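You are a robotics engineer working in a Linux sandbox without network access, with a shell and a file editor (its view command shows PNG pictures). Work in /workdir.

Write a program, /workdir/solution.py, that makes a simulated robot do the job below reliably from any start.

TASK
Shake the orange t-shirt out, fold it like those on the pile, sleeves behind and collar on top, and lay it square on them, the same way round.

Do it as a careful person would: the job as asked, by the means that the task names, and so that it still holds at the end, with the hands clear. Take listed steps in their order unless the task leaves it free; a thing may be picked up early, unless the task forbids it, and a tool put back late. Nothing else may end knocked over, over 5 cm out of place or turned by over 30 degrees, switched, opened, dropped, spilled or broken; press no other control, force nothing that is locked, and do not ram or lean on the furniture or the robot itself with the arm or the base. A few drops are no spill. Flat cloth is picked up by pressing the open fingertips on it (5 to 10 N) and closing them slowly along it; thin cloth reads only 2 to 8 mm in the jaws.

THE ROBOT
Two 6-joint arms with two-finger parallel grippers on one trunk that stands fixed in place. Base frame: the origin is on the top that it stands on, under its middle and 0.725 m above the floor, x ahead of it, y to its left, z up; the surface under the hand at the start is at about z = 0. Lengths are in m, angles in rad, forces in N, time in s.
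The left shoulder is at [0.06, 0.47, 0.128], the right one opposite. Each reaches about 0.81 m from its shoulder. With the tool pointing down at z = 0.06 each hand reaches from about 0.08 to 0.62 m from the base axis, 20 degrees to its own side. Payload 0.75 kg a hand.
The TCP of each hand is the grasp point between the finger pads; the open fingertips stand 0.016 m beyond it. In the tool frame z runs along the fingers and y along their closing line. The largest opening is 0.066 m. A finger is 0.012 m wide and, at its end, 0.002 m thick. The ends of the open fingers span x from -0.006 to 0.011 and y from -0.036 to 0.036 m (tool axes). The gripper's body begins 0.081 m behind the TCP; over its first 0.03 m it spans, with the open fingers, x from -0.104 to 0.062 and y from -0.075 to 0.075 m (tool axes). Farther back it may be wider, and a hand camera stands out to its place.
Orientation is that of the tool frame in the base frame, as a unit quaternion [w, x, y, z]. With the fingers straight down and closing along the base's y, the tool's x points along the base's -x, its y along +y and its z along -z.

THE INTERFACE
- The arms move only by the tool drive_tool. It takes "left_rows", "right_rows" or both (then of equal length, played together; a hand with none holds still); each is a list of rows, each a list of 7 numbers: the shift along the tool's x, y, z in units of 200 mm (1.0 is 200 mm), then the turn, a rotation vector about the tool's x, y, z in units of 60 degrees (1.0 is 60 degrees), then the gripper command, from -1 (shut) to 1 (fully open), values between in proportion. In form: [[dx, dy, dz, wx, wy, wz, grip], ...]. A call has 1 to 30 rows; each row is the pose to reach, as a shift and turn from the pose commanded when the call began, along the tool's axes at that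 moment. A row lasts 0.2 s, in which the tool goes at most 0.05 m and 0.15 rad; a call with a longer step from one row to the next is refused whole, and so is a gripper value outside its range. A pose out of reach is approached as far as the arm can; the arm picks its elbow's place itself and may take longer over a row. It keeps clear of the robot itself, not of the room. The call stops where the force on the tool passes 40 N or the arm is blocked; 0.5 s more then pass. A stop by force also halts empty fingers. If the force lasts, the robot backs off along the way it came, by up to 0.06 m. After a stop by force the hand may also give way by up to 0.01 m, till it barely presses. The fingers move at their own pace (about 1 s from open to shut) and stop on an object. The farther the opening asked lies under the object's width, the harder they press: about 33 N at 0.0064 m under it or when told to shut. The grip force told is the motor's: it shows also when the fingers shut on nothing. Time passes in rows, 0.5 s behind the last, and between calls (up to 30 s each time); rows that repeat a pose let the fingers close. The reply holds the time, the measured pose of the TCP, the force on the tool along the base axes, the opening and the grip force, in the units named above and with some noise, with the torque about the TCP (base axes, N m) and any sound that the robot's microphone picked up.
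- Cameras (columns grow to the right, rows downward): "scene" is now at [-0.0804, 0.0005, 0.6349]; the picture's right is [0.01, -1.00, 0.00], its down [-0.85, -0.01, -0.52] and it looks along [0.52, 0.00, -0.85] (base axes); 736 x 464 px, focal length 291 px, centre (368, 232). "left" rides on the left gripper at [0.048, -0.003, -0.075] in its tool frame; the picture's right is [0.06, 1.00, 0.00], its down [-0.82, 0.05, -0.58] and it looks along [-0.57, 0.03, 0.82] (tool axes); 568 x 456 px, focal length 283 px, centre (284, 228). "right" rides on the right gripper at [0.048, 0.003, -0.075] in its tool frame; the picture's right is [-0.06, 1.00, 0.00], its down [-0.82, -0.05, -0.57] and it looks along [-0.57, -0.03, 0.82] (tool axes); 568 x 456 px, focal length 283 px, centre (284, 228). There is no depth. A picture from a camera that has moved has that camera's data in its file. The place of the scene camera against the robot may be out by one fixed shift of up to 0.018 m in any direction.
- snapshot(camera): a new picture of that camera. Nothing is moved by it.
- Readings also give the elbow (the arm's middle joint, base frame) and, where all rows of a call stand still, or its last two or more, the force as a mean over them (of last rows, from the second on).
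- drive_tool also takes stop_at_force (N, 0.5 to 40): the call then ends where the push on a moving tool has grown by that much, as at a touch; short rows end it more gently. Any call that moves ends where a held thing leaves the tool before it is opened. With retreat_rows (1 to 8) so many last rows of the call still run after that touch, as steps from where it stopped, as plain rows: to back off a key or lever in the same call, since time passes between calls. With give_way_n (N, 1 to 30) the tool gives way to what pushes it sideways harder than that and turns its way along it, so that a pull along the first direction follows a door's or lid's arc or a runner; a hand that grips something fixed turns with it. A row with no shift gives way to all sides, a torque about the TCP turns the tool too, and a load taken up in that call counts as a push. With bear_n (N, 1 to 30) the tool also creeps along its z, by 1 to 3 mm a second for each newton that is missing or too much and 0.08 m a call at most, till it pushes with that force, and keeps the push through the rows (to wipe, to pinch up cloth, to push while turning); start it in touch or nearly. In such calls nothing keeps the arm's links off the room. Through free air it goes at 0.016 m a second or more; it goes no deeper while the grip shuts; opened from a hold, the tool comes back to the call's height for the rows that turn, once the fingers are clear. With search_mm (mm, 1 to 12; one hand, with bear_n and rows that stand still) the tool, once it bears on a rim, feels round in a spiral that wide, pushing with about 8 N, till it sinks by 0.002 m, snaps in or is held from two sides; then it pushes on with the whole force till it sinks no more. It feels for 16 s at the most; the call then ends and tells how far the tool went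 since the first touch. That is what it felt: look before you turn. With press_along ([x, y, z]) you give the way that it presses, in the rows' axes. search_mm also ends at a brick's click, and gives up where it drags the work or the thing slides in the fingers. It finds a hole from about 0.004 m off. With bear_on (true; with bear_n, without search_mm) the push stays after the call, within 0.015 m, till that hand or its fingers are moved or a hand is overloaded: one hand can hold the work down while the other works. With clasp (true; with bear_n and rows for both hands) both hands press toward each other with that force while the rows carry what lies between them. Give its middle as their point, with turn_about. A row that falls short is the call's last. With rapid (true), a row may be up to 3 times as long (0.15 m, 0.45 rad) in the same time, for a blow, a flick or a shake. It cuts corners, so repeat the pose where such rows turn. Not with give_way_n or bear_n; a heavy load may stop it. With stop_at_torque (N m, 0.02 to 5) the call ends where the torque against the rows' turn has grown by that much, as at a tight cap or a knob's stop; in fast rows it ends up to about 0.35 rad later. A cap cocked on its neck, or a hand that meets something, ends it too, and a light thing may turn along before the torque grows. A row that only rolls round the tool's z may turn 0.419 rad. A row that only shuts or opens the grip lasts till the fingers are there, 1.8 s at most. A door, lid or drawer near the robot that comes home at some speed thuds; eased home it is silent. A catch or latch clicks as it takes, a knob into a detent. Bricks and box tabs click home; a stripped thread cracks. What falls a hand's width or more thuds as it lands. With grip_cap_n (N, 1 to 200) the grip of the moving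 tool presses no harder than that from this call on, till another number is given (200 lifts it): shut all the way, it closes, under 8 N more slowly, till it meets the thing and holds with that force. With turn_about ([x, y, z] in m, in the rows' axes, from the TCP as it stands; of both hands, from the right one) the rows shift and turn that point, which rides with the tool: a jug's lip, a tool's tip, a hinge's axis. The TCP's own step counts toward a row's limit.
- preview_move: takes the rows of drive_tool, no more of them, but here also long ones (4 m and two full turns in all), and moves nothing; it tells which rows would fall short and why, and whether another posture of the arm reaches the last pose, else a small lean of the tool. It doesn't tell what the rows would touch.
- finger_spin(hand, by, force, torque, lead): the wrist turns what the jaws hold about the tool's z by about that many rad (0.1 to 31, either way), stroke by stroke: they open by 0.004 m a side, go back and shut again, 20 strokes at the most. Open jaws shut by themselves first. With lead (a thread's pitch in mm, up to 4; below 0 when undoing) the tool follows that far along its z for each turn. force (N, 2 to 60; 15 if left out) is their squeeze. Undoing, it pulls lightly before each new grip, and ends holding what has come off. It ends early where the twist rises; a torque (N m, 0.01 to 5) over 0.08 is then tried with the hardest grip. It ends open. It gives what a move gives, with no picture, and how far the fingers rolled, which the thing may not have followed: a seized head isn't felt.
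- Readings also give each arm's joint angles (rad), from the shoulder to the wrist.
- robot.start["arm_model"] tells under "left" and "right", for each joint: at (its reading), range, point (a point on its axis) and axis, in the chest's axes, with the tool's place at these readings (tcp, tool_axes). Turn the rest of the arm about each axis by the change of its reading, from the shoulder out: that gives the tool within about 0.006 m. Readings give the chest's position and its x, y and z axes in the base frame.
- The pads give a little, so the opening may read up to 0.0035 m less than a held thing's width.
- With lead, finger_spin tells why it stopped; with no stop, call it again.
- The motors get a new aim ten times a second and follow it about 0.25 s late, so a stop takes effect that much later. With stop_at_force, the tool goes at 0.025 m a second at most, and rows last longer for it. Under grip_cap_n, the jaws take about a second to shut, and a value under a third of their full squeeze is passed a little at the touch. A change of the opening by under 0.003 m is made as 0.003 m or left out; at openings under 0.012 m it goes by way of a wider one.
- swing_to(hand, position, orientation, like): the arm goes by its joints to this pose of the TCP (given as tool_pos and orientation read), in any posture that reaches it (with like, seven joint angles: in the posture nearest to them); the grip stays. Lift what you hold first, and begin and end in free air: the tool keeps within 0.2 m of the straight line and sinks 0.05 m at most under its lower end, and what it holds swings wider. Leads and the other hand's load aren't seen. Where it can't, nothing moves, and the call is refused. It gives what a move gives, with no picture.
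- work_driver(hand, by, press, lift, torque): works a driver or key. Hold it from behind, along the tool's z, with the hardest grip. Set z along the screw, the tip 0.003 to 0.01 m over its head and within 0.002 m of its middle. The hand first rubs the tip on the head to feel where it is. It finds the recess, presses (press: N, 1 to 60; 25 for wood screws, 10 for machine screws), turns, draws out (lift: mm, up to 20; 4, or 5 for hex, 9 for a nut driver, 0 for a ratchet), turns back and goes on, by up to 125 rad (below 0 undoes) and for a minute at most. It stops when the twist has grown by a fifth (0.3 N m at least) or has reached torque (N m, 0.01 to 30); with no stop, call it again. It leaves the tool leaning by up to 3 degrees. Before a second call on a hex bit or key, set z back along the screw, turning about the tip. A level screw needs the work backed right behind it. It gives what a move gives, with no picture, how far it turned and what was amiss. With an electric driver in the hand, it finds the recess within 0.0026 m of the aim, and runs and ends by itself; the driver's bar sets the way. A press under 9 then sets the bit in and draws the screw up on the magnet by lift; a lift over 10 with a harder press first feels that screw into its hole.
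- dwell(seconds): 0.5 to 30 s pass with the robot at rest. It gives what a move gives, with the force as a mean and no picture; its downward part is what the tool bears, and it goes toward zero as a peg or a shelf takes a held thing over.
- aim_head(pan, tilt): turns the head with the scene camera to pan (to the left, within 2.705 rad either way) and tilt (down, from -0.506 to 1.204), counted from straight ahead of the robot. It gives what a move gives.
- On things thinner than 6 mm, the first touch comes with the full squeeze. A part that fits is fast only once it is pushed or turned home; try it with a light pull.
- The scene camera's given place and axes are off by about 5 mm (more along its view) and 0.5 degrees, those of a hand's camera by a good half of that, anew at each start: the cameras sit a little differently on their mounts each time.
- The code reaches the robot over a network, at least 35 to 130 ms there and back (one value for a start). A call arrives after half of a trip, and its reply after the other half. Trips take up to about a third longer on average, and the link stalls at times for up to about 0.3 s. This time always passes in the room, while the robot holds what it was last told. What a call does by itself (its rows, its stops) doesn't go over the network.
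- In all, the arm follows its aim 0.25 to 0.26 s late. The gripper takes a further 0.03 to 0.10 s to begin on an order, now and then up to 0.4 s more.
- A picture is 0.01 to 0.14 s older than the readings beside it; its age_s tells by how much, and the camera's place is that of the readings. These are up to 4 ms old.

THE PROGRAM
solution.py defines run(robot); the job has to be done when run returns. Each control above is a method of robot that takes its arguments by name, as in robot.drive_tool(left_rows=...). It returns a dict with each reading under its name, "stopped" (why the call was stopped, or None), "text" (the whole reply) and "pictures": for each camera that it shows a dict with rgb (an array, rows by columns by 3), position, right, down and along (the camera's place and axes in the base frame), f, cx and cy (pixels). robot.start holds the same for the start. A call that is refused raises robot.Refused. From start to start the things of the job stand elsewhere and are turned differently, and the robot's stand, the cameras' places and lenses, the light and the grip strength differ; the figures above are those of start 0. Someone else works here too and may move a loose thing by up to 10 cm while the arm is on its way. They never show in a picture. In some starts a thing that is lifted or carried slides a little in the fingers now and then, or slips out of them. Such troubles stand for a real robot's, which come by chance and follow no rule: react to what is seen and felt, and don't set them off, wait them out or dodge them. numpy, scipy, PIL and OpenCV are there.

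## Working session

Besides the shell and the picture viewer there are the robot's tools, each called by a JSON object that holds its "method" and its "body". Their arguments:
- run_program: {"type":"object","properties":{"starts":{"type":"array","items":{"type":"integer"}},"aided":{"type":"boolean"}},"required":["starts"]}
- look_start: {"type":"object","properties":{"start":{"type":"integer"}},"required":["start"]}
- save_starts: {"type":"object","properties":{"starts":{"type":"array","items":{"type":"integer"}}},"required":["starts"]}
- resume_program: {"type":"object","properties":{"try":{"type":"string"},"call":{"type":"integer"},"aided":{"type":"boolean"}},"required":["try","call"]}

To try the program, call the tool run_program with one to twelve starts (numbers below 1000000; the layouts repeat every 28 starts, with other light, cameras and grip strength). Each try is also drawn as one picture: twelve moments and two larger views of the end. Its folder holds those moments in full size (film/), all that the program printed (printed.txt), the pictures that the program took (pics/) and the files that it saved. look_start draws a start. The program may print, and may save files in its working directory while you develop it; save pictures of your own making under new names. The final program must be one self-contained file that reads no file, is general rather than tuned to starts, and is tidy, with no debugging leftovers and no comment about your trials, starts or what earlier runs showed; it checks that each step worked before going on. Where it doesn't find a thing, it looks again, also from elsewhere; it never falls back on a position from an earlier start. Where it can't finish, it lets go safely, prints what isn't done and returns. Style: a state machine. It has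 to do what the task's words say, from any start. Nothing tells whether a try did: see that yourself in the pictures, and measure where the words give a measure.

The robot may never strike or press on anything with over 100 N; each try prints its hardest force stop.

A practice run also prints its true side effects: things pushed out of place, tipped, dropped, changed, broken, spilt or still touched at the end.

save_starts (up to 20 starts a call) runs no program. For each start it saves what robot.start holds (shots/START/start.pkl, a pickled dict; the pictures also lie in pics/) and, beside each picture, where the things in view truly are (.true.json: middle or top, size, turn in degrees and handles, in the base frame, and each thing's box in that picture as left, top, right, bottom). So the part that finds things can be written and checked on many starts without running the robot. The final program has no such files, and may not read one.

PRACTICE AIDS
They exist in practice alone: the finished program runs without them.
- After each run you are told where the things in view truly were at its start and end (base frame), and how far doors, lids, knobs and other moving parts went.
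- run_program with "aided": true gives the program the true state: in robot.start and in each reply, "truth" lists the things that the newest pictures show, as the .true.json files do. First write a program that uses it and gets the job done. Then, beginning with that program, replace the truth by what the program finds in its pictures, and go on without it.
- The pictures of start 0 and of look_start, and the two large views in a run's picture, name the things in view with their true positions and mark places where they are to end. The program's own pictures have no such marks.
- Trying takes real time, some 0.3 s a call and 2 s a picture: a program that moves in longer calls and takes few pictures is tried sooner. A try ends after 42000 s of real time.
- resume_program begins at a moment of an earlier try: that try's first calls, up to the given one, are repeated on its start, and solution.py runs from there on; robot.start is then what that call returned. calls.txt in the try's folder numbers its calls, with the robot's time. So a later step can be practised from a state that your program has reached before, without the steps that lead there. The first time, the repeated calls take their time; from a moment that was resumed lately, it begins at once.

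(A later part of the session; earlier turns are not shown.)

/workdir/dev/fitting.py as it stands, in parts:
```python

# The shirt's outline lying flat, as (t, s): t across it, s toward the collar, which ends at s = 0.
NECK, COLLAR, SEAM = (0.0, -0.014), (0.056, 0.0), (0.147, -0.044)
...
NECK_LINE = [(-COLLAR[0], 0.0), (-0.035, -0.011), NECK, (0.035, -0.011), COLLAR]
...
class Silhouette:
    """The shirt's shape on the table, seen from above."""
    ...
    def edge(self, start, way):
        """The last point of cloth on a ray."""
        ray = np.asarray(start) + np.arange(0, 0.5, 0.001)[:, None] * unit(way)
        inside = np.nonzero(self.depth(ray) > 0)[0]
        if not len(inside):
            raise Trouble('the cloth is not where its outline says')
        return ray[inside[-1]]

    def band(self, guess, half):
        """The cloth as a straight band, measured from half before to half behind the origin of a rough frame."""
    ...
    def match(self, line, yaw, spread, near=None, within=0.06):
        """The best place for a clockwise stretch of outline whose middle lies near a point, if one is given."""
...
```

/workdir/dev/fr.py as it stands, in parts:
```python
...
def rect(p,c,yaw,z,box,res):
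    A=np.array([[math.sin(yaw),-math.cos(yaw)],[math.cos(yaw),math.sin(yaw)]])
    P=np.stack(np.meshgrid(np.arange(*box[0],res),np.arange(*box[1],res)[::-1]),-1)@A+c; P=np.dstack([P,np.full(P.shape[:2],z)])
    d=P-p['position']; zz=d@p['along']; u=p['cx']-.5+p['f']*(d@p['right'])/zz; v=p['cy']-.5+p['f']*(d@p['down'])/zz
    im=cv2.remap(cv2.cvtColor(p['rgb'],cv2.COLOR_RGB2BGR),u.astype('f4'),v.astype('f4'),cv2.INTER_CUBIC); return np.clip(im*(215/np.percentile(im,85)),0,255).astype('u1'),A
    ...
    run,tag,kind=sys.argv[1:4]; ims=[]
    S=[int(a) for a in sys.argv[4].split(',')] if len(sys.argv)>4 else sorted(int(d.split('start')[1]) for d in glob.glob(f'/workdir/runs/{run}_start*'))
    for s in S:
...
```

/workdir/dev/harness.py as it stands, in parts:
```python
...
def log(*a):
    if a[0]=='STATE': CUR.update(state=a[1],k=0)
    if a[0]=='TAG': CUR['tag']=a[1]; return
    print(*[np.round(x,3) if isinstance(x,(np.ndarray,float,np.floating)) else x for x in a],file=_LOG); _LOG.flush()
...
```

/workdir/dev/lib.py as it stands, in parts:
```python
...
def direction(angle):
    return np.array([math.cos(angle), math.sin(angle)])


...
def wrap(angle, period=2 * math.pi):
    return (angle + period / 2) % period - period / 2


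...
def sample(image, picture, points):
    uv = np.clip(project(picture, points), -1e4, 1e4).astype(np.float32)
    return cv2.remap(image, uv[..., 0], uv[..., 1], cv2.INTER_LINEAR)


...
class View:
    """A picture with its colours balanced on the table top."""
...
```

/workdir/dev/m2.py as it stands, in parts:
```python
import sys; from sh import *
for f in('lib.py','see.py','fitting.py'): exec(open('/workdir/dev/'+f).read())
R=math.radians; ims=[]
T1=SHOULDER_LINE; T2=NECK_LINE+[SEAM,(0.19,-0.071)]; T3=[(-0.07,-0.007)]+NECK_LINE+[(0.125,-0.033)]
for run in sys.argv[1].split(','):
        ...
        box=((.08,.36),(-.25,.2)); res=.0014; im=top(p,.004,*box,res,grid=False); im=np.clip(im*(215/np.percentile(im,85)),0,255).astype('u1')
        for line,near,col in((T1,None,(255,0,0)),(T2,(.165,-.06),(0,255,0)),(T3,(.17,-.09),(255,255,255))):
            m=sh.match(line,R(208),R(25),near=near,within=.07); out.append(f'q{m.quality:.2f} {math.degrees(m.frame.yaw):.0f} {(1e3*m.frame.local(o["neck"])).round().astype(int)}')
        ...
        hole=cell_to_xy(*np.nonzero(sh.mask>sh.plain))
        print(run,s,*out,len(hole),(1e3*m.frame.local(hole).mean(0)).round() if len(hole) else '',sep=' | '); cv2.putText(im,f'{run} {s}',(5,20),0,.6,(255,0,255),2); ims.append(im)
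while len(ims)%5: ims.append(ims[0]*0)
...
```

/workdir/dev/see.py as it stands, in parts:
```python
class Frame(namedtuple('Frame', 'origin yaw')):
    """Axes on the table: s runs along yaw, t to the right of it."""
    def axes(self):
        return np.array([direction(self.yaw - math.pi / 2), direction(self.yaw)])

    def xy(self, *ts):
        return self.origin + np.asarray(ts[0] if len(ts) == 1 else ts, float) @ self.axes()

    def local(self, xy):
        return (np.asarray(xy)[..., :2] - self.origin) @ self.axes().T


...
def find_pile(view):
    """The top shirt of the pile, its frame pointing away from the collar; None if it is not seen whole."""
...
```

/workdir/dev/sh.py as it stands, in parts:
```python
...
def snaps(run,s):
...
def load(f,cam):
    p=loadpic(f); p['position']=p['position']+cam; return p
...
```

View /workdir/dev/o.png

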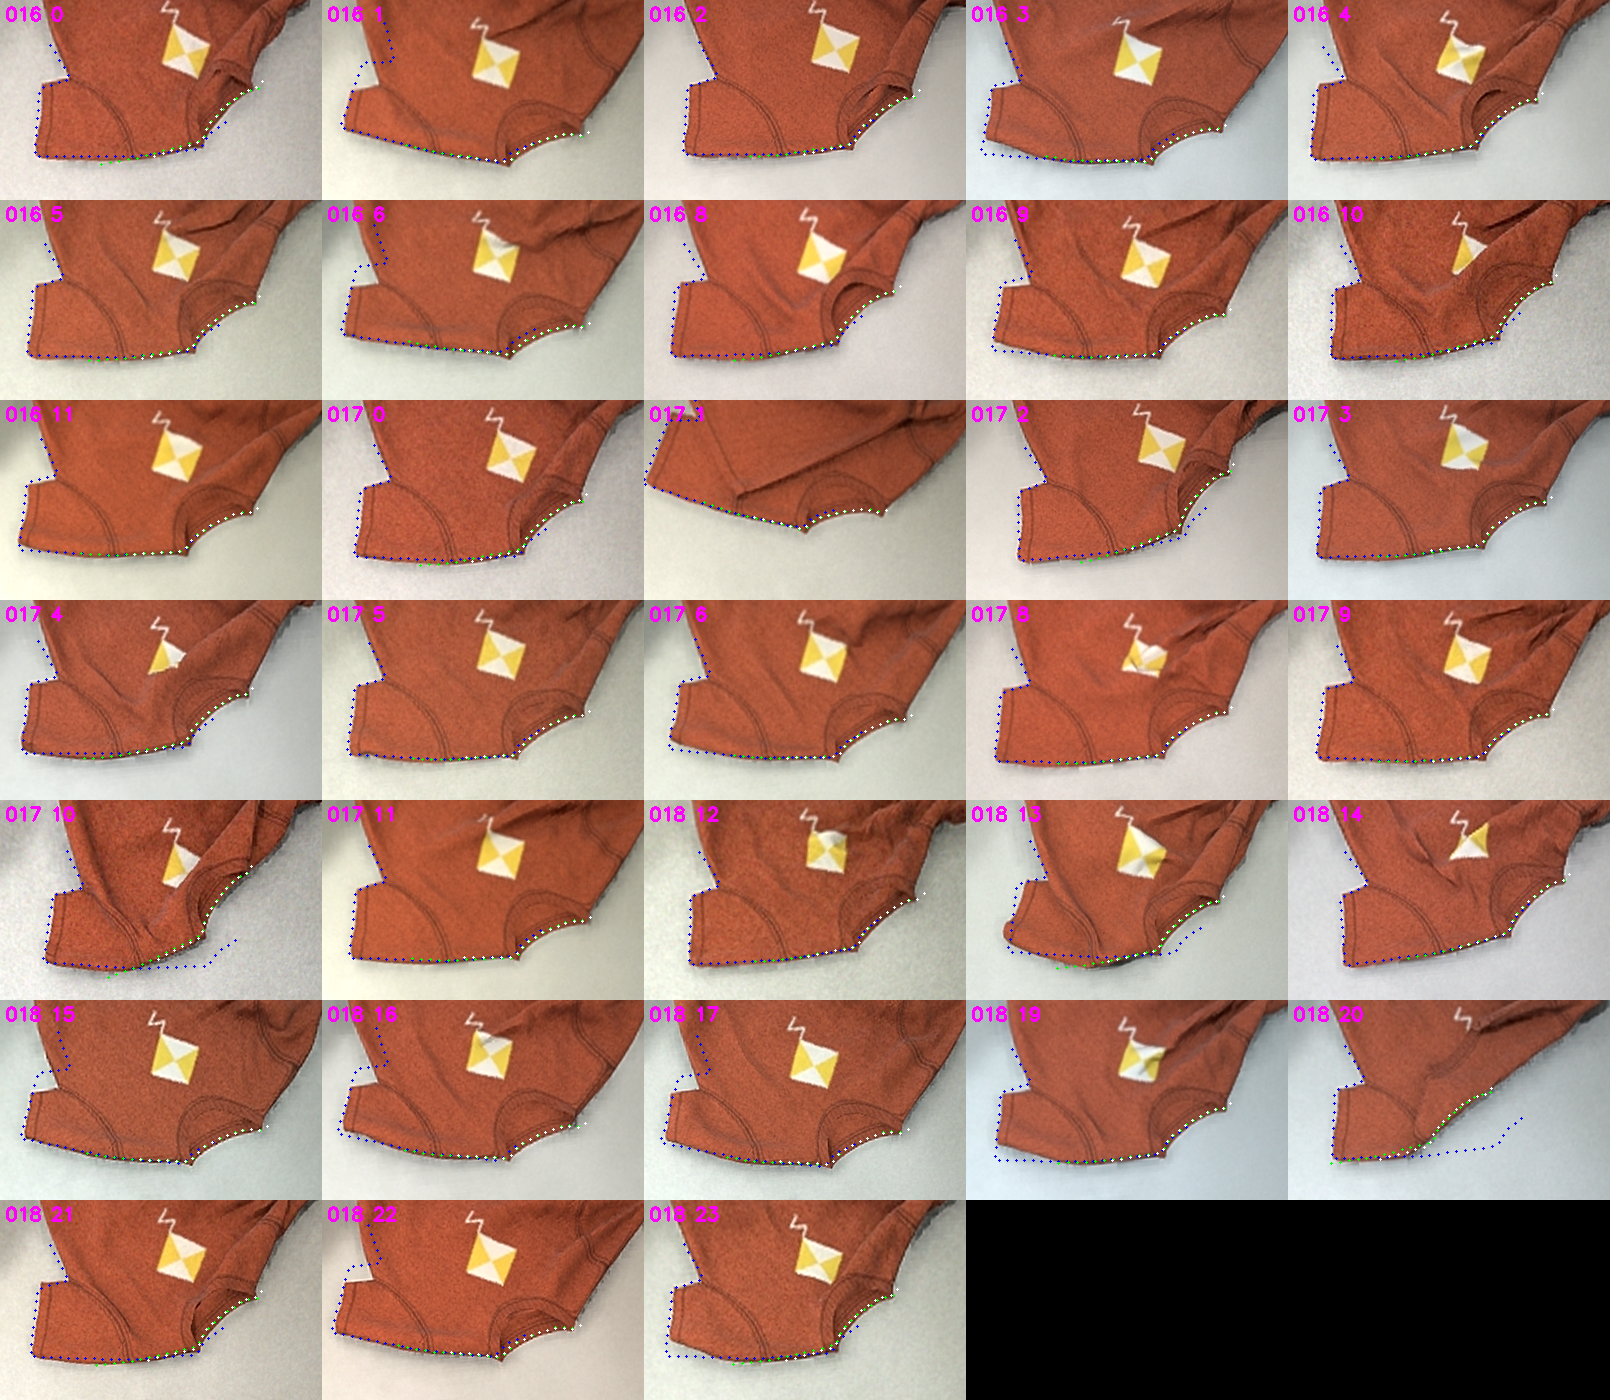

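```bash
cd /workdir/dev; for r in 015 016 017 018; do echo $r; cat ../runs/${r}_start*/log.txt | grep LOOK | sort | uniq -c | tr '\n' ' '; echo; done; grep -n "STRIP_MIDDLE =\|FOLD_LINE =" job_01*.py
```

```text
015
     10 LOOK end      13 LOOK find_tips      13 LOOK find_tips1      13 LOOK find_tips2      13 LOOK find_tips3      10 LOOK fold_onto_pile      10 LOOK fold_onto_pile1      13 LOOK hang2      31 LOOK hangA      10 LOOK hangG       5 LOOK hangP      26 LOOK hangU      12 LOOK lay_by_diagonal      12 LOOK lay_by_diagonal1       7 LOOK lay_by_diagonal2       7 LOOK lay_by_diagonal3      13 LOOK lay_by_sleeves      12 LOOK pick_up      10 LOOK placed      10 LOOK ready      13 LOOK spread      12 LOOK survey      12 LOOK take_sleeve       3 LOOK trouble      10 LOOK turn       5 LOOK turn_over 
016
      8 LOOK end      12 LOOK find_tips      12 LOOK find_tips1      11 LOOK find_tips2      11 LOOK find_tips3      11 LOOK fold_in_half      11 LOOK hang2      11 LOOK hangA       8 LOOK hangP      11 LOOK lay_by_diagonal      11 LOOK lay_by_sleeves      11 LOOK lay_on_pile      11 LOOK peel      12 LOOK pick_up       8 LOOK placed       8 LOOK ready      11 LOOK spread      12 LOOK survey      11 LOOK take_sleeve       4 LOOK trouble 
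017
     12 LOOK find_tips      12 LOOK find_tips1      12 LOOK find_tips2      12 LOOK find_tips3      10 LOOK fold_in_half      12 LOOK hang2      11 LOOK hangA      11 LOOK lay_by_diagonal      12 LOOK lay_by_sleeves      12 LOOK pick_up      12 LOOK spread      12 LOOK survey      18 LOOK take_packet      18 LOOK take_packet1      11 LOOK take_sleeve      12 LOOK trouble       7 LOOK turn_hem_under 
018
     14 LOOK drape      10 LOOK drape1      10 LOOK drape2      12 LOOK find_tips      12 LOOK find_tips1      12 LOOK find_tips2      12 LOOK find_tips3      12 LOOK hang2      11 LOOK hangA      10 LOOK hangP      10 LOOK held      11 LOOK lay_by_diagonal      11 LOOK lay_by_sleeves      12 LOOK pick_up      10 LOOK ready      11 LOOK spread      12 LOOK survey      10 LOOK take_sleeve      10 LOOK take_strip       2 LOOK trouble 
job_015.py:11:FOLD_LINE = R(62)
job_015.py:12:STRIP_MIDDLE = np.array([0.235, -0.012])
job_016.py:12:FOLD_LINE = R(62)
job_016.py:13:STRIP_MIDDLE = np.array([0.19, -0.101])
job_017.py:12:FOLD_LINE = R(62)
job_017.py:13:STRIP_MIDDLE = np.array([0.177, -0.072])
```

```bash
cd /workdir/dev; cat > m3.py <<'E'
import sys; from sh import *
from fr import rect
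for f in('lib.py','see.py','fitting.py'): exec(open('/workdir/dev/'+f).read())
R=math.radians; ims=[]
for run,tag,mid in(('016','fold_in_half',(.19,-.101)),('017','fold_in_half',(.177,-.072)),('018','take_strip',(.218,-.018))):
  for s in sorted(int(d.split('start')[1]) for d in glob.glob(f'/workdir/runs/{run}_start*')):
    L,cam=snaps(run,s)
    for t,f,T in L:
        if t!=tag: continue
        p=load(f,cam); v=View(p); sh=Silhouette(v); b=sh.band(Frame(np.array(mid),R(62)),.15); F=b.frame
        r,g,bl=cv2.split(cv2.GaussianBlur(v.rgb,(0,0),.6)); yellow=(g-bl)/(r+g+bl+.12)
        def patch(im,T,S,z=.012):
            P=F.xy(np.stack(np.meshgrid(np.arange(*T,.002),np.arange(*S,.002)[::-1]),-1)); return sample(im,p,np.dstack([P,np.full(P.shape[:2],z)]))
        Y=patch(yellow,(-.06,.06),(-.15,-.03)); O=patch(v.orange,(-.06,.06),(-.15,-.03)); Y2=patch(yellow,(-.06,.06),(.05,.17))
        w=np.median(b.widths)/2-.008
        S=np.log(patch(r,(-w,w),(-.17,.18))); Oo=patch(v.orange,(-w,w),(-.17,.18))
        ok=cv2.erode((Oo>.8*np.median(Oo)).astype('u1'),np.ones((7,7),'u1'))>0
        S2=np.where(ok,S,np.median(S)).astype('f4'); D=(cv2.GaussianBlur(S2,(0,0),6)-cv2.GaussianBlur(S2,(0,0),1.2))*ok
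        hw=np.median(b.widths)/2; line=[(-hw+.008,-.014)]+NECK_LINE+[(hw-.008,-.014)]
        m=sh.match(line,F.yaw+math.pi,R(10),near=F.xy(0,-b.length/2),within=.04)
        print(run,s,(b.widths*1e3).round().astype(int),round(b.length,3),round(b.ragged,3),'yel',np.percentile(Y,97).round(2),np.percentile(Y2,99).round(2),((Y>.15)&(O<.15)).sum(),'dark',(D>.07).sum(),(D>.12).sum(),'neck',round(m.quality,2),(F.local(m.frame.origin)*1e3).round(),round(math.degrees(wrap(m.frame.yaw-F.yaw-math.pi))))
        im,A=rect(p,F.origin,F.yaw,.008,((-.12,.12),(-.24,.24)),.0016); cv2.putText(im,f'{run} {s}',(5,20),0,.6,(255,0,255),2); ims.append(im)
while len(ims)%11: ims.append(ims[0]*0)
cv2.imwrite('o.png',np.vstack([np.hstack(ims[i:i+11]) for i in range(0,len(ims),11)]))
E
python3 m3.py
```

```text
016 0 [181 182 180 181 179 175 173 173 172] 0.438 0.005 yel 0.2 0.08 298 dark 160 11 neck 1.0 [   5. -226.] -5
016 1 [180 177 178 181 181 181 181 182 186] 0.432 0.006 yel 0.21 0.08 307 dark 412 116 neck 0.77 [  -8. -227.] -3
016 2 [164 166 161 164 164 162 162 164 166] 0.445 0.007 yel 0.21 0.07 326 dark 137 18 neck 1.0 [   5. -228.] -7
016 3 [174 178 179 180 181 181 179 177 179] 0.444 0.005 yel 0.21 0.07 312 dark 125 10 neck 1.0 [ -13. -223.] -9
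016 4 [171 172 172 174 175 175 175 175 176] 0.438 0.004 yel 0.2 0.07 295 dark 203 45 neck 0.97 [  14. -223.] -7
016 5 [173 174 174 176 176 176 178 178 179] 0.435 0.003 yel 0.2 0.07 316 dark 197 40 neck 1.0 [   0. -224.] -4
016 6 [162 167 172 175 175 168 177 190 201] 0.421 0.02 yel 0.2 0.08 302 dark 135 26 neck 1.0 [  10. -218.] 1
016 8 [174 176 175 173 172 170 169 166 163] 0.437 0.007 yel 0.21 0.08 330 dark 172 19 neck 1.0 [  -3. -224.] -7
016 9 [180 182 181 180 179 179 179 182 184] 0.438 0.005 yel 0.2 0.08 316 dark 178 18 neck 1.0 [  -6. -227.] -3
016 10 [178 170 169 168 167 167 165 166 166] 0.437 0.016 yel 0.21 0.09 322 dark 352 47 neck 1.0 [   5. -222.] -8
016 11 [173 173 176 178 179 181 183 187 192] 0.437 0.009 yel 0.21 0.08 323 dark 302 67 neck 1.0 [  -2. -227.] -1
017 0 [165 190 188 186 182 184 180 177 173] 0.372 0.01 yel 0.2 0.08 275 dark 689 360 neck 1.0 [  -1. -192.] -5
017 2 [125 181 182 181 179 179 178 175 173] 0.369 0.014 yel 0.2 0.07 249 dark 693 208 neck 1.0 [  -6. -192.] -3
017 3 [150 188 189 190 189 188 188 192 196] 0.364 0.012 yel 0.2 0.07 247 dark 486 65 neck 0.78 [ -24. -187.] -5
017 4 [143 174 178 178 176 176 174 174 177] 0.402 0.014 yel 0.21 0.07 338 dark 644 382 neck 1.0 [  -4. -204.] -8
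017 5 [178 187 187 189 188 190 191 189 189] 0.364 0.005 yel 0.19 0.07 273 dark 516 55 neck 0.84 [   4. -187.] 0
017 6 [147 173 177 177 178 177 180 183 189] 0.339 0.008 yel 0.18 0.08 193 dark 367 55 neck 1.0 [  -2. -175.] -5
017 8 [189 193 190 183 180 167 170 175 180] 0.432 0.01 yel 0.2 0.07 291 dark 323 0 neck 1.0 [   3. -222.] -5
017 9 [190 185 183 180 179 182 181 180 178] 0.439 0.009 yel 0.18 0.08 219 dark 258 71 neck 0.87 [ -19. -225.] -6
017 10 [187 191 194 192 189 188 185 179 173] 0.429 0.005 yel 0.22 0.09 349 dark 261 50 neck 0.91 [  14. -220.] -7
017 11 [184 192 193 192 190 192 192 191 192] 0.439 0.003 yel 0.21 0.08 296 dark 211 59 neck 1.0 [  -9. -226.] -4
018 12 [178 181 183 184 183 183 183 180 176] 0.435 0.002 yel 0.19 0.08 241 dark 167 1 neck 1.0 [  -7. -226.] -3
018 14 [187 192 194 188 186 186 187 189 191] 0.43 0.009 yel 0.2 0.07 277 dark 346 134 neck 1.0 [ -10. -221.] 5
018 15 [185 188 188 190 190 190 191 190 188] 0.439 0.002 yel 0.19 0.07 260 dark 112 7 neck 1.0 [  -2. -228.] -3
018 16 [194 195 194 194 192 190 188 186 185] 0.437 0.003 yel 0.21 0.08 321 dark 194 16 neck 0.78 [   2. -229.] -3
018 17 [181 183 184 185 185 181 179 175 170] 0.436 0.006 yel 0.21 0.08 326 dark 198 0 neck 1.0 [ -12. -225.] -4
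018 19 [201 201 198 197 197 195 194 193 191] 0.432 0.008 yel 0.2 0.07 308 dark 152 38 neck 1.0 [ -11. -224.] -3
018 20 [147 165 148 151 154 162 168 173 181] 0.423 0.017 yel 0.07 0.07 0 dark 975 265 neck 0.71 [  24. -212.] 8
018 21 [182 184 184 185 185 185 183 183 183] 0.434 0.003 yel 0.21 0.08 291 dark 186 8 neck 0.9 [  -3. -226.] -1
018 22 [182 186 184 183 183 182 182 181 180] 0.438 0.002 yel 0.21 0.08 313 dark 141 2 neck 0.93 [  -6. -227.] -3
018 23 [207 204 196 192 187 185 186 187 185] 0.431 0.018 yel 0.2 0.08 304 dark 442 110 neck 1.0 [ -18. -223.] -4
```

View /workdir/dev/o.png

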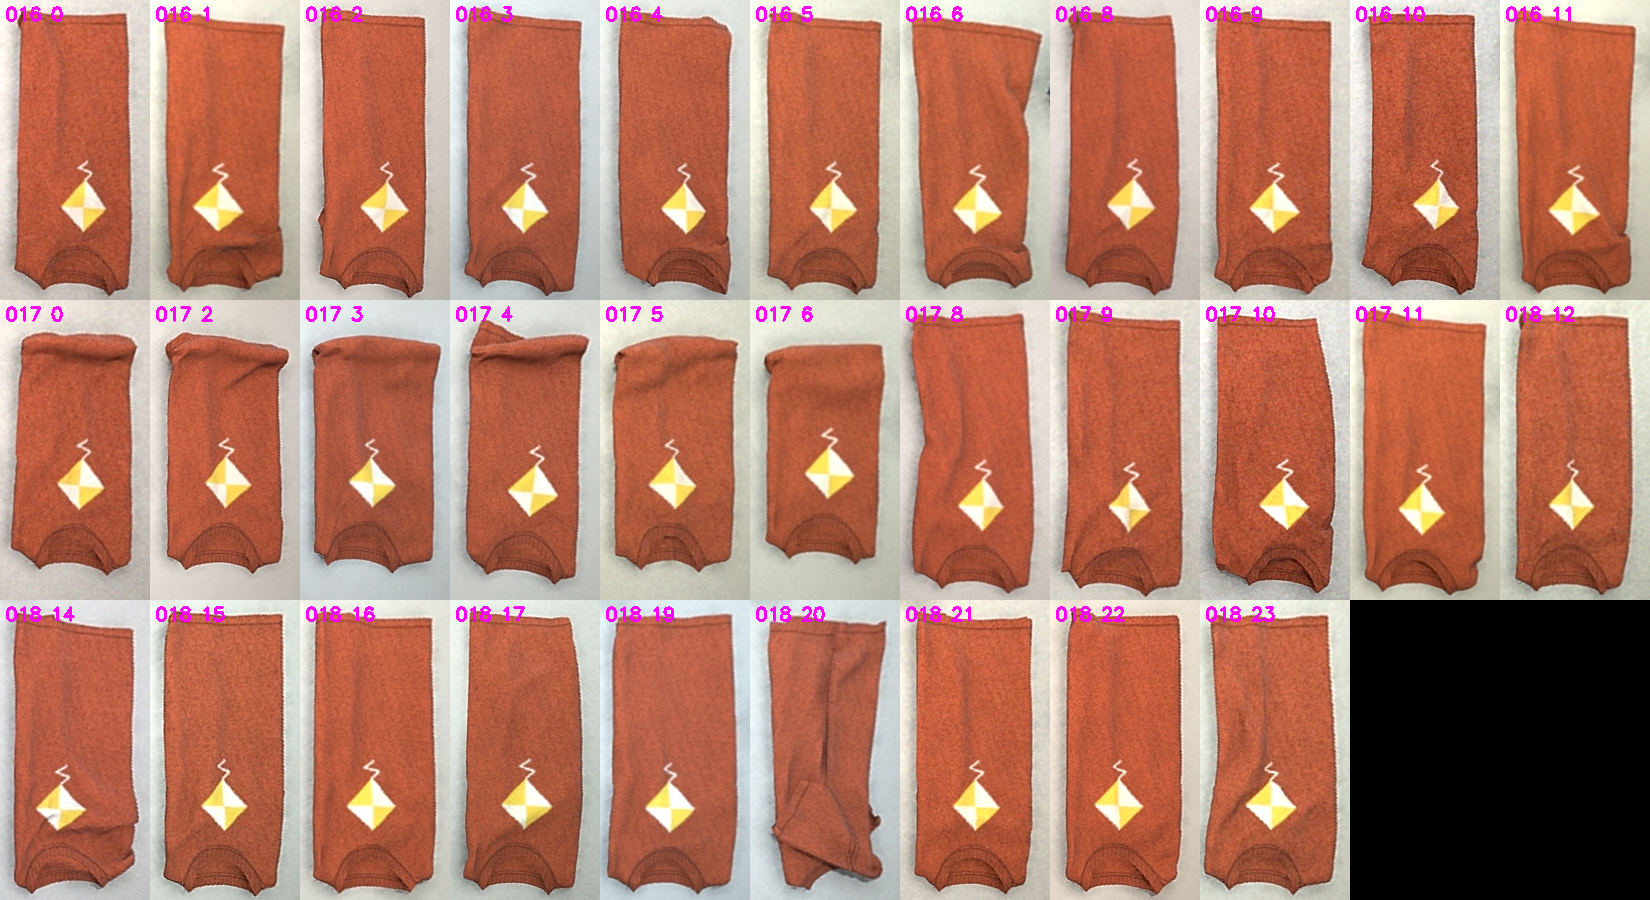

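```bash
cd /workdir/dev; cat > m4.py <<'E'
import sys; from sh import *
for f in('lib.py','see.py','fitting.py'): exec(open('/workdir/dev/'+f).read())
R=math.radians; ts=np.arange(-.1,.2,.004); O=[]; O2=[]
T2=NECK_LINE+[SEAM,(0.19,-0.071)]
for run in('016','017','018'):
  for s in sorted(int(d.split('start')[1]) for d in glob.glob(f'/workdir/runs/{run}_start*')):
    L,cam=snaps(run,s)
    for t,f,T in L:
        if t!='lay_by_diagonal' or (run,s)==('018',20): continue
        sh=Silhouette(View(load(f,cam))); m=sh.match(T2,R(208),R(25),near=(.165,-.06),within=.07); F=m.frame
        o=[x for x in T if 'orange' in x['name']][0]; F=Frame(np.array(o['neck'][:2]),F.yaw)
        def e(t):
            try: return F.local(sh.edge(F.xy(t,-.12),direction(F.yaw)))[1]
            except Trouble: return np.nan
        O.append([e(t) for t in ts])
O=np.array(O)
for t,a,b in zip(ts,np.nanmedian(O,0),np.nanstd(O,0)): print(round(t*1e3),round(a*1e3,1),round(b*1e3,1),end=' | ')
E
python3 m4.py
```

```text
-100 -28.0 8.7 | -96 -26.0 8.2 | -92 -23.5 7.6 | -88 -21.0 7.1 | -84 -19.0 6.6 | -80 -16.0 6.0 | -76 -13.0 5.6 | -72 -11.0 5.1 | -68 -8.0 4.7 | -64 -5.0 4.4 | -60 0.0 4.0 | -56 3.5 3.8 | -52 3.0 3.4 | -48 1.0 2.8 | -44 -1.0 2.4 | -40 -1.0 2.1 | -36 -2.0 1.8 | -32 -3.0 1.6 | -28 -3.5 1.5 | -24 -4.0 1.3 | -20 -4.0 1.2 | -16 -4.0 1.2 | -12 -5.0 1.1 | -8 -5.0 1.1 | -4 -4.5 1.2 | 0 -4.0 1.2 | 4 -4.0 1.3 | 8 -3.5 1.2 | 12 -3.0 1.3 | 16 -2.0 1.4 | 20 -2.0 1.6 | 24 -1.0 1.6 | 28 0.0 1.7 | 32 1.0 1.7 | 36 3.0 1.7 | 40 4.0 1.9 | 44 6.0 2.2 | 48 9.0 2.2 | 52 9.5 2.0 | 56 8.0 2.2 | 60 4.0 2.4 | 64 2.0 2.6 | 68 -1.0 2.7 | 72 -3.0 3.0 | 76 -5.0 2.9 | 80 -6.5 2.7 | 84 -8.0 2.6 | 88 -9.0 2.7 | 92 -11.5 2.6 | 96 -13.5 2.6 | 100 -15.0 2.6 | 104 -17.0 2.4 | 108 -19.0 2.4 | 112 -21.0 2.2 | 116 -23.0 2.1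 | 120 -25.0 2.1 | 124 -27.0 2.2 | 128 -29.5 2.1 | 132 -31.5 2.1 | 136 -33.5 2.2 | 140 -36.0 2.4 | 144 -38.5 2.5 | 148 -40.0 2.9 | 152 -42.5 3.3 | 156 -45.0 3.9 | 160 -48.0 4.4 | 164 -51.0 5.0 | 168 -54.0 5.6 | 172 -56.5 6.3 | 176 -59.0 6.9 | 180 -62.0 7.8 | 184 -65.5 8.5 | 188 -68.5 9.5 | 192 -71.0 10.3 | 196 -74.5 11.8 | 200 -77.5 12.9 | 
```

```bash
cd /workdir/dev; cp lib.py lib_018.py; cp job.py job_018.py; cp fitting.py fitting_018.py; cp see.py see_018.py
python3 - <<'E'
s=open('fitting.py').read()
a=s.index("# The shirt's outline"); b=s.index("Match = ")
s=s[:a]+'''# Stretches of the flat shirt's outline, as (t, s): t across it, s toward the collar, which ends at s = 0.
NECK_LINE = [(-0.066, -0.012), (-0.053, 0.0), (-0.03, -0.01), (0.0, -0.0135), (0.03, -0.01), (0.053, 0.0), (0.066, -0.012)]
SHOULDER_LINE = NECK_LINE + [(0.147, -0.057), (0.17, -0.072)]
CORNER_LINE = [(0.155, -0.32), (0.153, -0.424), (-0.02, -0.424)]

'''+s[b:]
open('fitting.py','w').write(s)
s=open('m2.py').read()
s=s.replace("T1=SHOULDER_LINE; T2=NECK_LINE+[SEAM,(0.19,-0.071)]; T3=[(-0.07,-0.007)]+NECK_LINE+[(0.125,-0.033)]","")
s=s.replace("((T1,None,(255,0,0)),(T2,(.165,-.06),(0,255,0)),(T3,(.17,-.09),(255,255,255)))","((SHOULDER_LINE,(.165,-.07),(0,255,0)),)").replace("R(208),R(25)","R(212),R(27)")
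open('m2.py','w').write(s)
s=open('m3.py').read()
s=s.replace("line=[(-hw+.008,-.014)]+NECK_LINE+[(hw-.008,-.014)]","line=NECK_LINE")
s=s.replace("round(math.degrees(wrap(m.frame.yaw-F.yaw-math.pi))))","round(math.degrees(wrap(m.frame.yaw-F.yaw-math.pi))),(F.local([x for x in T if 'orange' in x['name']][0]['neck'])*1e3).round())")
open('m3.py','w').write(s)
E
python3 m2.py 016,017,018; python3 m3.py | cut -c1-8,68-
```

```text
016 | 0 | q0.82 225 [ 2 -9] | 829 | [ -24. -114.]
016 | 1 | q0.95 202 [ 0 -8] | 838 | [  16. -143.]
016 | 2 | q0.93 218 [ 0 -7] | 825 | [ -16. -129.]
016 | 3 | q1.00 208 [-2 -8] | 847 | [   0. -143.]
016 | 4 | q1.00 219 [-2 -8] | 779 | [  -9. -115.]
016 | 5 | q1.00 218 [ -1 -10] | 796 | [ -10. -123.]
016 | 6 | q1.00 203 [ 2 -6] | 815 | [  16. -142.]
016 | 8 | q1.00 222 [  3 -11] | 837 | [ -13. -108.]
016 | 9 | q1.00 212 [ 0 -9] | 837 | [  -1. -124.]
016 | 10 | q1.00 226 [  1 -10] | 339 | [  -6. -118.]
016 | 11 | q1.00 212 [ 0 -8] | 864 | [ -11. -127.]
017 | 0 | q0.95 221 [  2 -10] | 843 | [ -23. -117.]
017 | 1 | q0.95 196 [-2 -8] | 0 | 
017 | 2 | q0.91 231 [ 3 -8] | 774 | [-22. -99.]
017 | 3 | q1.00 217 [ 2 -8] | 793 | [ -10. -131.]
017 | 4 | q1.00 221 [-3 -9] | 377 | [  -7. -119.]
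017 | 5 | q1.00 213 [ 0 -9] | 843 | [  -7. -138.]
017 | 6 | q1.00 211 [ 1 -6] | 822 | [  -3. -138.]
017 | 8 | q1.00 216 [  1 -11] | 603 | [ -10. -133.]
017 | 9 | q1.00 214 [ 0 -9] | 815 | [  -6. -132.]
017 | 10 | q0.91 235 [  1 -10] | 507 | [-16. -90.]
017 | 11 | q0.93 211 [-3 -8] | 800 | [  -5. -141.]
018 | 12 | q1.00 219 [ 1 -9] | 765 | [  -4. -139.]
018 | 13 | q0.93 222 [ 4 -9] | 882 | [ -19. -126.]
018 | 14 | q1.00 226 [ 3 -9] | 448 | [  -3. -132.]
018 | 15 | q1.00 207 [ 0 -9] | 835 | [   7. -146.]
018 | 16 | q0.93 207 [-1 -6] | 814 | [   9. -149.]
018 | 17 | q1.00 207 [ 1 -7] | 829 | [   9. -145.]
018 | 19 | q1.00 217 [ 1 -9] | 701 | [  -3. -128.]
018 | 20 | q0.73 222 [-61 -75] | 44 | [-102. -105.]
018 | 21 | q0.98 222 [ 1 -8] | 813 | [ -18. -118.]
018 | 22 | q1.00 204 [  2 -10] | 845 | [   9. -140.]
018 | 23 | q0.86 223 [ 2 -9] | 728 | [ -14. -112.]
016 0 [18 298 dark 160 11 neck 1.0 [   4. -225.] -4 [   4. -211.]
016 1 [108 307 dark 412 116 neck 1.0 [ -15. -226.] 0 [ -16. -213.]
016 2 [107 326 dark 137 18 neck 1.0 [   6. -227.] -7 [   3. -214.]
016 3 [107 312 dark 125 10 neck 1.0 [ -14. -222.] -9 [ -16. -208.]
016 4 [17 295 dark 203 45 neck 1.0 [  17. -223.] -7 [  18. -211.]
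016 5 [17 316 dark 197 40 neck 1.0 [  -1. -224.] -4 [   1. -209.]
016 6 [1 302 dark 135 26 neck 0.88 [  15. -217.] -2 [   1. -206.]
016 8 [108 330 dark 172 19 neck 1.0 [  -2. -224.] -7 [  -2. -209.]
016 9 [18 316 dark 178 18 neck 0.92 [ -10. -227.] -2 [  -9. -213.]
016 10 [.09 322 dark 352 47 neck 0.88 [   8. -221.] -10 [   3. -206.]
016 11 [.08 323 dark 302 67 neck 1.0 [  -4. -227.] -1 [  -7. -215.]
017 0 [1 275 dark 689 360 neck 1.0 [  -1. -192.] -5 [  -2. -178.]
017 2 [17 249 dark 693 208 neck 1.0 [  -6. -191.] -3 [  -9. -180.]
017 3 [17 247 dark 486 65 neck 1.0 [ -22. -186.] -8 [ -26. -175.]
017 4 [107 338 dark 644 382 neck 1.0 [  -4. -204.] -8 [  -5. -193.]
017 5 [107 273 dark 516 55 neck 1.0 [  -7. -189.] -2 [  -5. -173.]
017 6 [108 193 dark 367 55 neck 1.0 [  -3. -175.] -5 [  -6. -164.]
017 8 [1 291 dark 323 0 neck 1.0 [   2. -222.] -5 [   2. -208.]
017 9 [108 219 dark 258 71 neck 1.0 [ -17. -225.] -7 [ -20. -212.]
017 10 [.09 349 dark 261 50 neck 1.0 [  16. -220.] -7 [  14. -207.]
017 11 [.08 296 dark 211 59 neck 1.0 [ -12. -225.] -3 [ -15. -212.]
018 12 [.08 241 dark 167 1 neck 1.0 [  -8. -226.] -3 [ -10. -213.]
018 14 [7 277 dark 346 134 neck 0.92 [  -4. -220.] 3 [ -17. -209.]
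018 15 [.07 260 dark 112 7 neck 1.0 [  -3. -227.] -3 [  -4. -214.]
018 16 [.08 321 dark 194 16 neck 0.96 [  -2. -228.] -1 [  -7. -217.]
018 17 [.08 326 dark 198 0 neck 1.0 [ -13. -224.] -4 [ -15. -213.]
018 19 [07 308 dark 152 38 neck 1.0 [ -14. -224.] -2 [ -15. -211.]
018 20 [.07 0 dark 975 265 neck 0.88 [  30. -206.] 1 [  17. -190.]
018 21 [.08 291 dark 186 8 neck 1.0 [  -3. -225.] -2 [  -6. -214.]
018 22 [.08 313 dark 141 2 neck 0.96 [  -8. -227.] -3 [ -10. -213.]
018 23 [08 304 dark 442 110 neck 1.0 [ -20. -223.] -4 [ -20. -209.]
```

```bash
cd /workdir/dev; cat > m5.py <<'E'
import sys; from sh import *
for f in('lib.py','see.py','fitting.py'): exec(open('/workdir/dev/'+f).read())
R=math.radians; run=sys.argv[1]
for s in sorted(int(d.split('start')[1]) for d in glob.glob(f'/workdir/runs/{run}_start*')):
    L,cam=snaps(run,s); P=find_pile(View(load(L[0][1],cam)))
    teal=[x for l in L for x in (l[2] or []) if 'teal' in x['name']][0]; PT=Frame(np.array(teal['centre'][:2]),R(46))
    print(s,'pile err',(PT.local(P.frame.origin)*1e3).round(),round(math.degrees(P.frame.yaw),1),round(P.width,3),round(P.length,3))
    for t,f,T in L:
        if not re.fullmatch(sys.argv[2],t): continue
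        v=View(load(f,cam)); o=[x for x in T if 'orange' in x['name']][0]; F=P.frame
        lo,hi=Silhouette(v,.046),Silhouette(v,.066); st=np.arange(-.07,.1,.02)
        def e(sh,s_,k):
            try: return round(1e3*F.local(sh.edge(F.xy(0,s_),k*F.axes()[0]))[0])
            except Trouble: return 0
        m=lo.match(NECK_LINE,F.yaw+math.pi,R(15),near=F.xy(0,-.105),within=.05)
        print('   ',t,'L',[e(lo,k,-1) for k in st],'R',[e(hi,k,1) for k in st],'ends',round(1e3*F.local(lo.points)[:,1].min()),round(1e3*F.local(hi.points)[:,1].max()),'neck',round(m.quality,2),(F.local(m.frame.origin)*1e3).round(),'true',(PT.local(o['neck'])*1e3).round(),sorted((PT.local(o['corners'])*1e3).round().astype(int).tolist()))
E
python3 m5.py 018 'drape1?'
```

```text
12 pile err [-6. -5.] 45.0 0.188 0.212
    drape L [-115, -114, -110, -107, -101, -98, -96, -96, -90] R [91, 102, 105, 103, 70, 72, 79, 46, 90] ends -113 112 neck 0.79 [ -13. -114.] true [ -26. -103.] [[-123, -81], [-95, 94], [88, 84], [94, -84]]
    drape1 L [-115, -113, -110, -108, -103, -98, -96, -96, -90] R [91, 103, 106, 104, 99, 93, 89, 83, 82] ends -112 113 neck 0.79 [ -12. -114.] true [ -26. -103.] [[-123, -81], [-97, 101], [86, 101], [95, -84]]
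13 pile err [4. 2.] 42.5 0.193 0.219
14 pile err [4. 2.] 43.0 0.195 0.218
    drape L [-82, -89, -93, -98, -100, -102, -105, -109, -108] R [89, 105, 111, 106, 106, 100, 96, 79, 60] ends -126 129 neck 0.96 [  21. -116.] true [   4. -106.] [[-104, 112], [-82, -108], [72, 104], [95, -55]]
    drape L [-107, -109, -109, -109, -110, -109, -110, -112, -110] R [81, 97, 97, 98, 97, 97, 91, 67, 57] ends -125 136 neck 0.92 [  -3. -121.] true [ -12. -107.] [[-105, 117], [-102, -108], [69, 103], [87, -62]]
    drape1 L [-98, -105, -105, -106, -107, -109, -111, -113, -112] R [75, 94, 103, 99, 100, 96, 99, 87, 76] ends -117 136 neck 1.0 [  12. -109.] true [ -3. -98.] [[-106, 120], [-92, -106], [66, 129], [91, -54]]
15 pile err [6. 5.] 42.5 0.197 0.22
    drape L [-94, -96, -104, -103, -100, -100, -95, -92, -84] R [114, 117, 117, 115, 111, 106, 92, 89, 58] ends -102 117 neck 1.0 [   0. -104.] true [-10. -90.] [[-109, -77], [-74, 115], [90, 97], [105, -77]]
    drape1 L [-94, -97, -104, -104, -101, -100, -96, -93, -87] R [104, 121, 120, 118, 114, 109, 103, 98, 91] ends -98 130 neck 1.0 [   7. -100.] true [ -3. -86.] [[-107, -74], [-78, 123], [88, 113], [111, -68]]
16 pile err [-2.  2.] 45.5 0.193 0.216
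    drape L [-84, -89, -94, -94, -96, -99, -100, -102, -100] R [98, 101, 105, 106, 105, 100, 82, 87, 50] ends -108 121 neck 0.79 [  10. -114.] true [  -4. -101.] [[-106, 99], [-105, -97], [85, 108], [92, -81]]
    drape1 L [-93, -95, -97, -98, -98, -100, -102, -102, -101] R [98, 101, 106, 108, 106, 102, 97, 89, 84] ends -110 128 neck 0.79 [   2. -114.] true [  -3. -100.] [[-109, 99], [-104, -99], [83, 121], [93, -82]]
17 pile err [-2.  5.] 46.0 0.196 0.217
    drape L [-88, -87, -86, -87, -85, -86, -87, -85, -90] R [105, 109, 111, 111, 108, 101, 77, 85, 40] ends -110 117 neck 0.75 [  28. -117.] true [  13. -104.] [[-100, -78], [-97, 109], [75, -93], [79, 94]]
    drape L [-111, -115, -111, -102, -97, -92, -89, -89, -81] R [104, 114, 113, 108, 104, 99, 85, 91, 55] ends -118 141 neck 0.75 [ -12. -122.] true [  -7. -111.] [[-118, -62], [-86, 122], [74, -93], [79, 91]]
    drape1 L [-105, -112, -110, -99, -95, -91, -90, -89, -83] R [103, 115, 117, 115, 112, 109, 106, 102, 100] ends -111 134 neck 0.75 [  -5. -117.] true [  -0. -105.] [[-104, -74], [-88, 126], [79, 110], [100, -70]]
18 pile err [0. 2.] 43.0 0.193 0.217
19 pile err [1. 1.] 45.0 0.192 0.218
    drape L [-103, -123, -117, -112, -106, -100, -95, -93, -86] R [98, 99, 99, 98, 60, 64, 71, 48, 45] ends -109 119 neck 1.0 [ -29. -100.] true [-33. -89.] [[-126, -64], [-90, 101], [90, 98], [114, -66]]
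    drape1 L [-106, -123, -118, -113, -108, -102, -97, -94, -91] R [95, 98, 99, 99, 99, 98, 97, 94, 94] ends -107 126 neck 1.0 [ -30. -100.] true [-33. -89.] [[-126, -65], [-86, 117], [90, 114], [113, -66]]
20 pile err [-1.  1.] 45.0 0.191 0.215
    drape L [-107, -106, -101, -98, -92, -86, -80, -74, -70] R [71, 88, 88, 83, 80, 62, 67, 72, 35] ends -110 115 neck 0.96 [ -31. -105.] true [-43. -91.] [[-85, -99], [-79, 105], [78, 88], [90, -66]]
    drape1 L [-107, -106, -102, -99, -94, -88, -82, -75, -73] R [70, 88, 87, 83, 80, 77, 74, 69, 69] ends -110 124 neck 1.0 [ -32. -104.] true [-43. -91.] [[-86, -98], [-83, 113], [74, 109], [93, -63]]
21 pile err [2. 6.] 43.5 0.192 0.219
    drape L [-82, -85, -84, -84, -84, -85, -86, -85, -88] R [106, 117, 119, 115, 61, 64, 67, 46, 43] ends -97 126 neck 1.0 [ 15. -97.] true [  4. -85.] [[-91, 111], [-86, -82], [91, 103], [108, -72]]
    drape L [-109, -107, -104, -102, -98, -98, -92, -88, -85] R [99, 103, 101, 99, 56, 63, 70, 41, 81] ends -108 122 neck 1.0 [  -7. -109.] true [-15. -95.] [[-112, -79], [-85, 113], [87, 87], [91, -86]]
    drape1 L [-109, -107, -105, -102, -98, -97, -93, -88, -87] R [99, 102, 101, 100, 93, 91, 86, 79, 76] ends -109 121 neck 1.0 [  -7. -110.] true [-15. -95.] [[-112, -79], [-86, 115], [86, 107], [91, -86]]
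22 pile err [3. 1.] 43.0 0.193 0.217
    drape L [-99, -103, -99, -94, -91, -87, -85, -83, -83] R [96, 110, 115, 113, 101, 93, 82, 87, 54] ends -120 108 neck 0.88 [  53. -105.] true [-30. -90.] [[-95, -111], [-80, 97], [93, 87], [109, -91]]
    drape L [-105, -117, -114, -108, -103, -99, -89, -80, -74] R [100, 101, 109, 99, 95, 85, 75, 81, 46] ends -111 134 neck 1.0 [ -28. -110.] true [-47. -85.] [[-100, -105], [-77, 102], [79, 92], [102, -87]]
    drape1 L [-109, -119, -117, -113, -109, -105, -101, -92, -92] R [100, 99, 108, 99, 95, 89, 85, 83, 84] ends -111 126 neck 0.88 [ -30. -110.] true [-48. -85.] [[-100, -105], [-88, 117], [85, 104], [104, -87]]
23 pile err [2. 3.] 45.0 0.195 0.219
    drape L [-107, -105, -103, -98, -96, -90, -85, -80, -77] R [99, 115, 116, 116, 115, 111, 79, 85, 53] ends -99 132 neck 1.0 [  3. -98.] true [ -3. -86.] [[-108, -74], [-84, 116], [91, 104], [113, -63]]
    drape1 L [-103, -102, -102, -98, -96, -91, -87, -81, -79] R [96, 115, 116, 115, 115, 112, 110, 108, 101] ends -99 139 neck 1.0 [  5. -95.] true [ -1. -83.] [[-106, -75], [-88, 119], [89, 137], [114, -62]]
```

```bash
cd /workdir/dev; COLS=5 RES=0.0011 python3 fr.py 018 drape pile
```

```text
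(no output)
```

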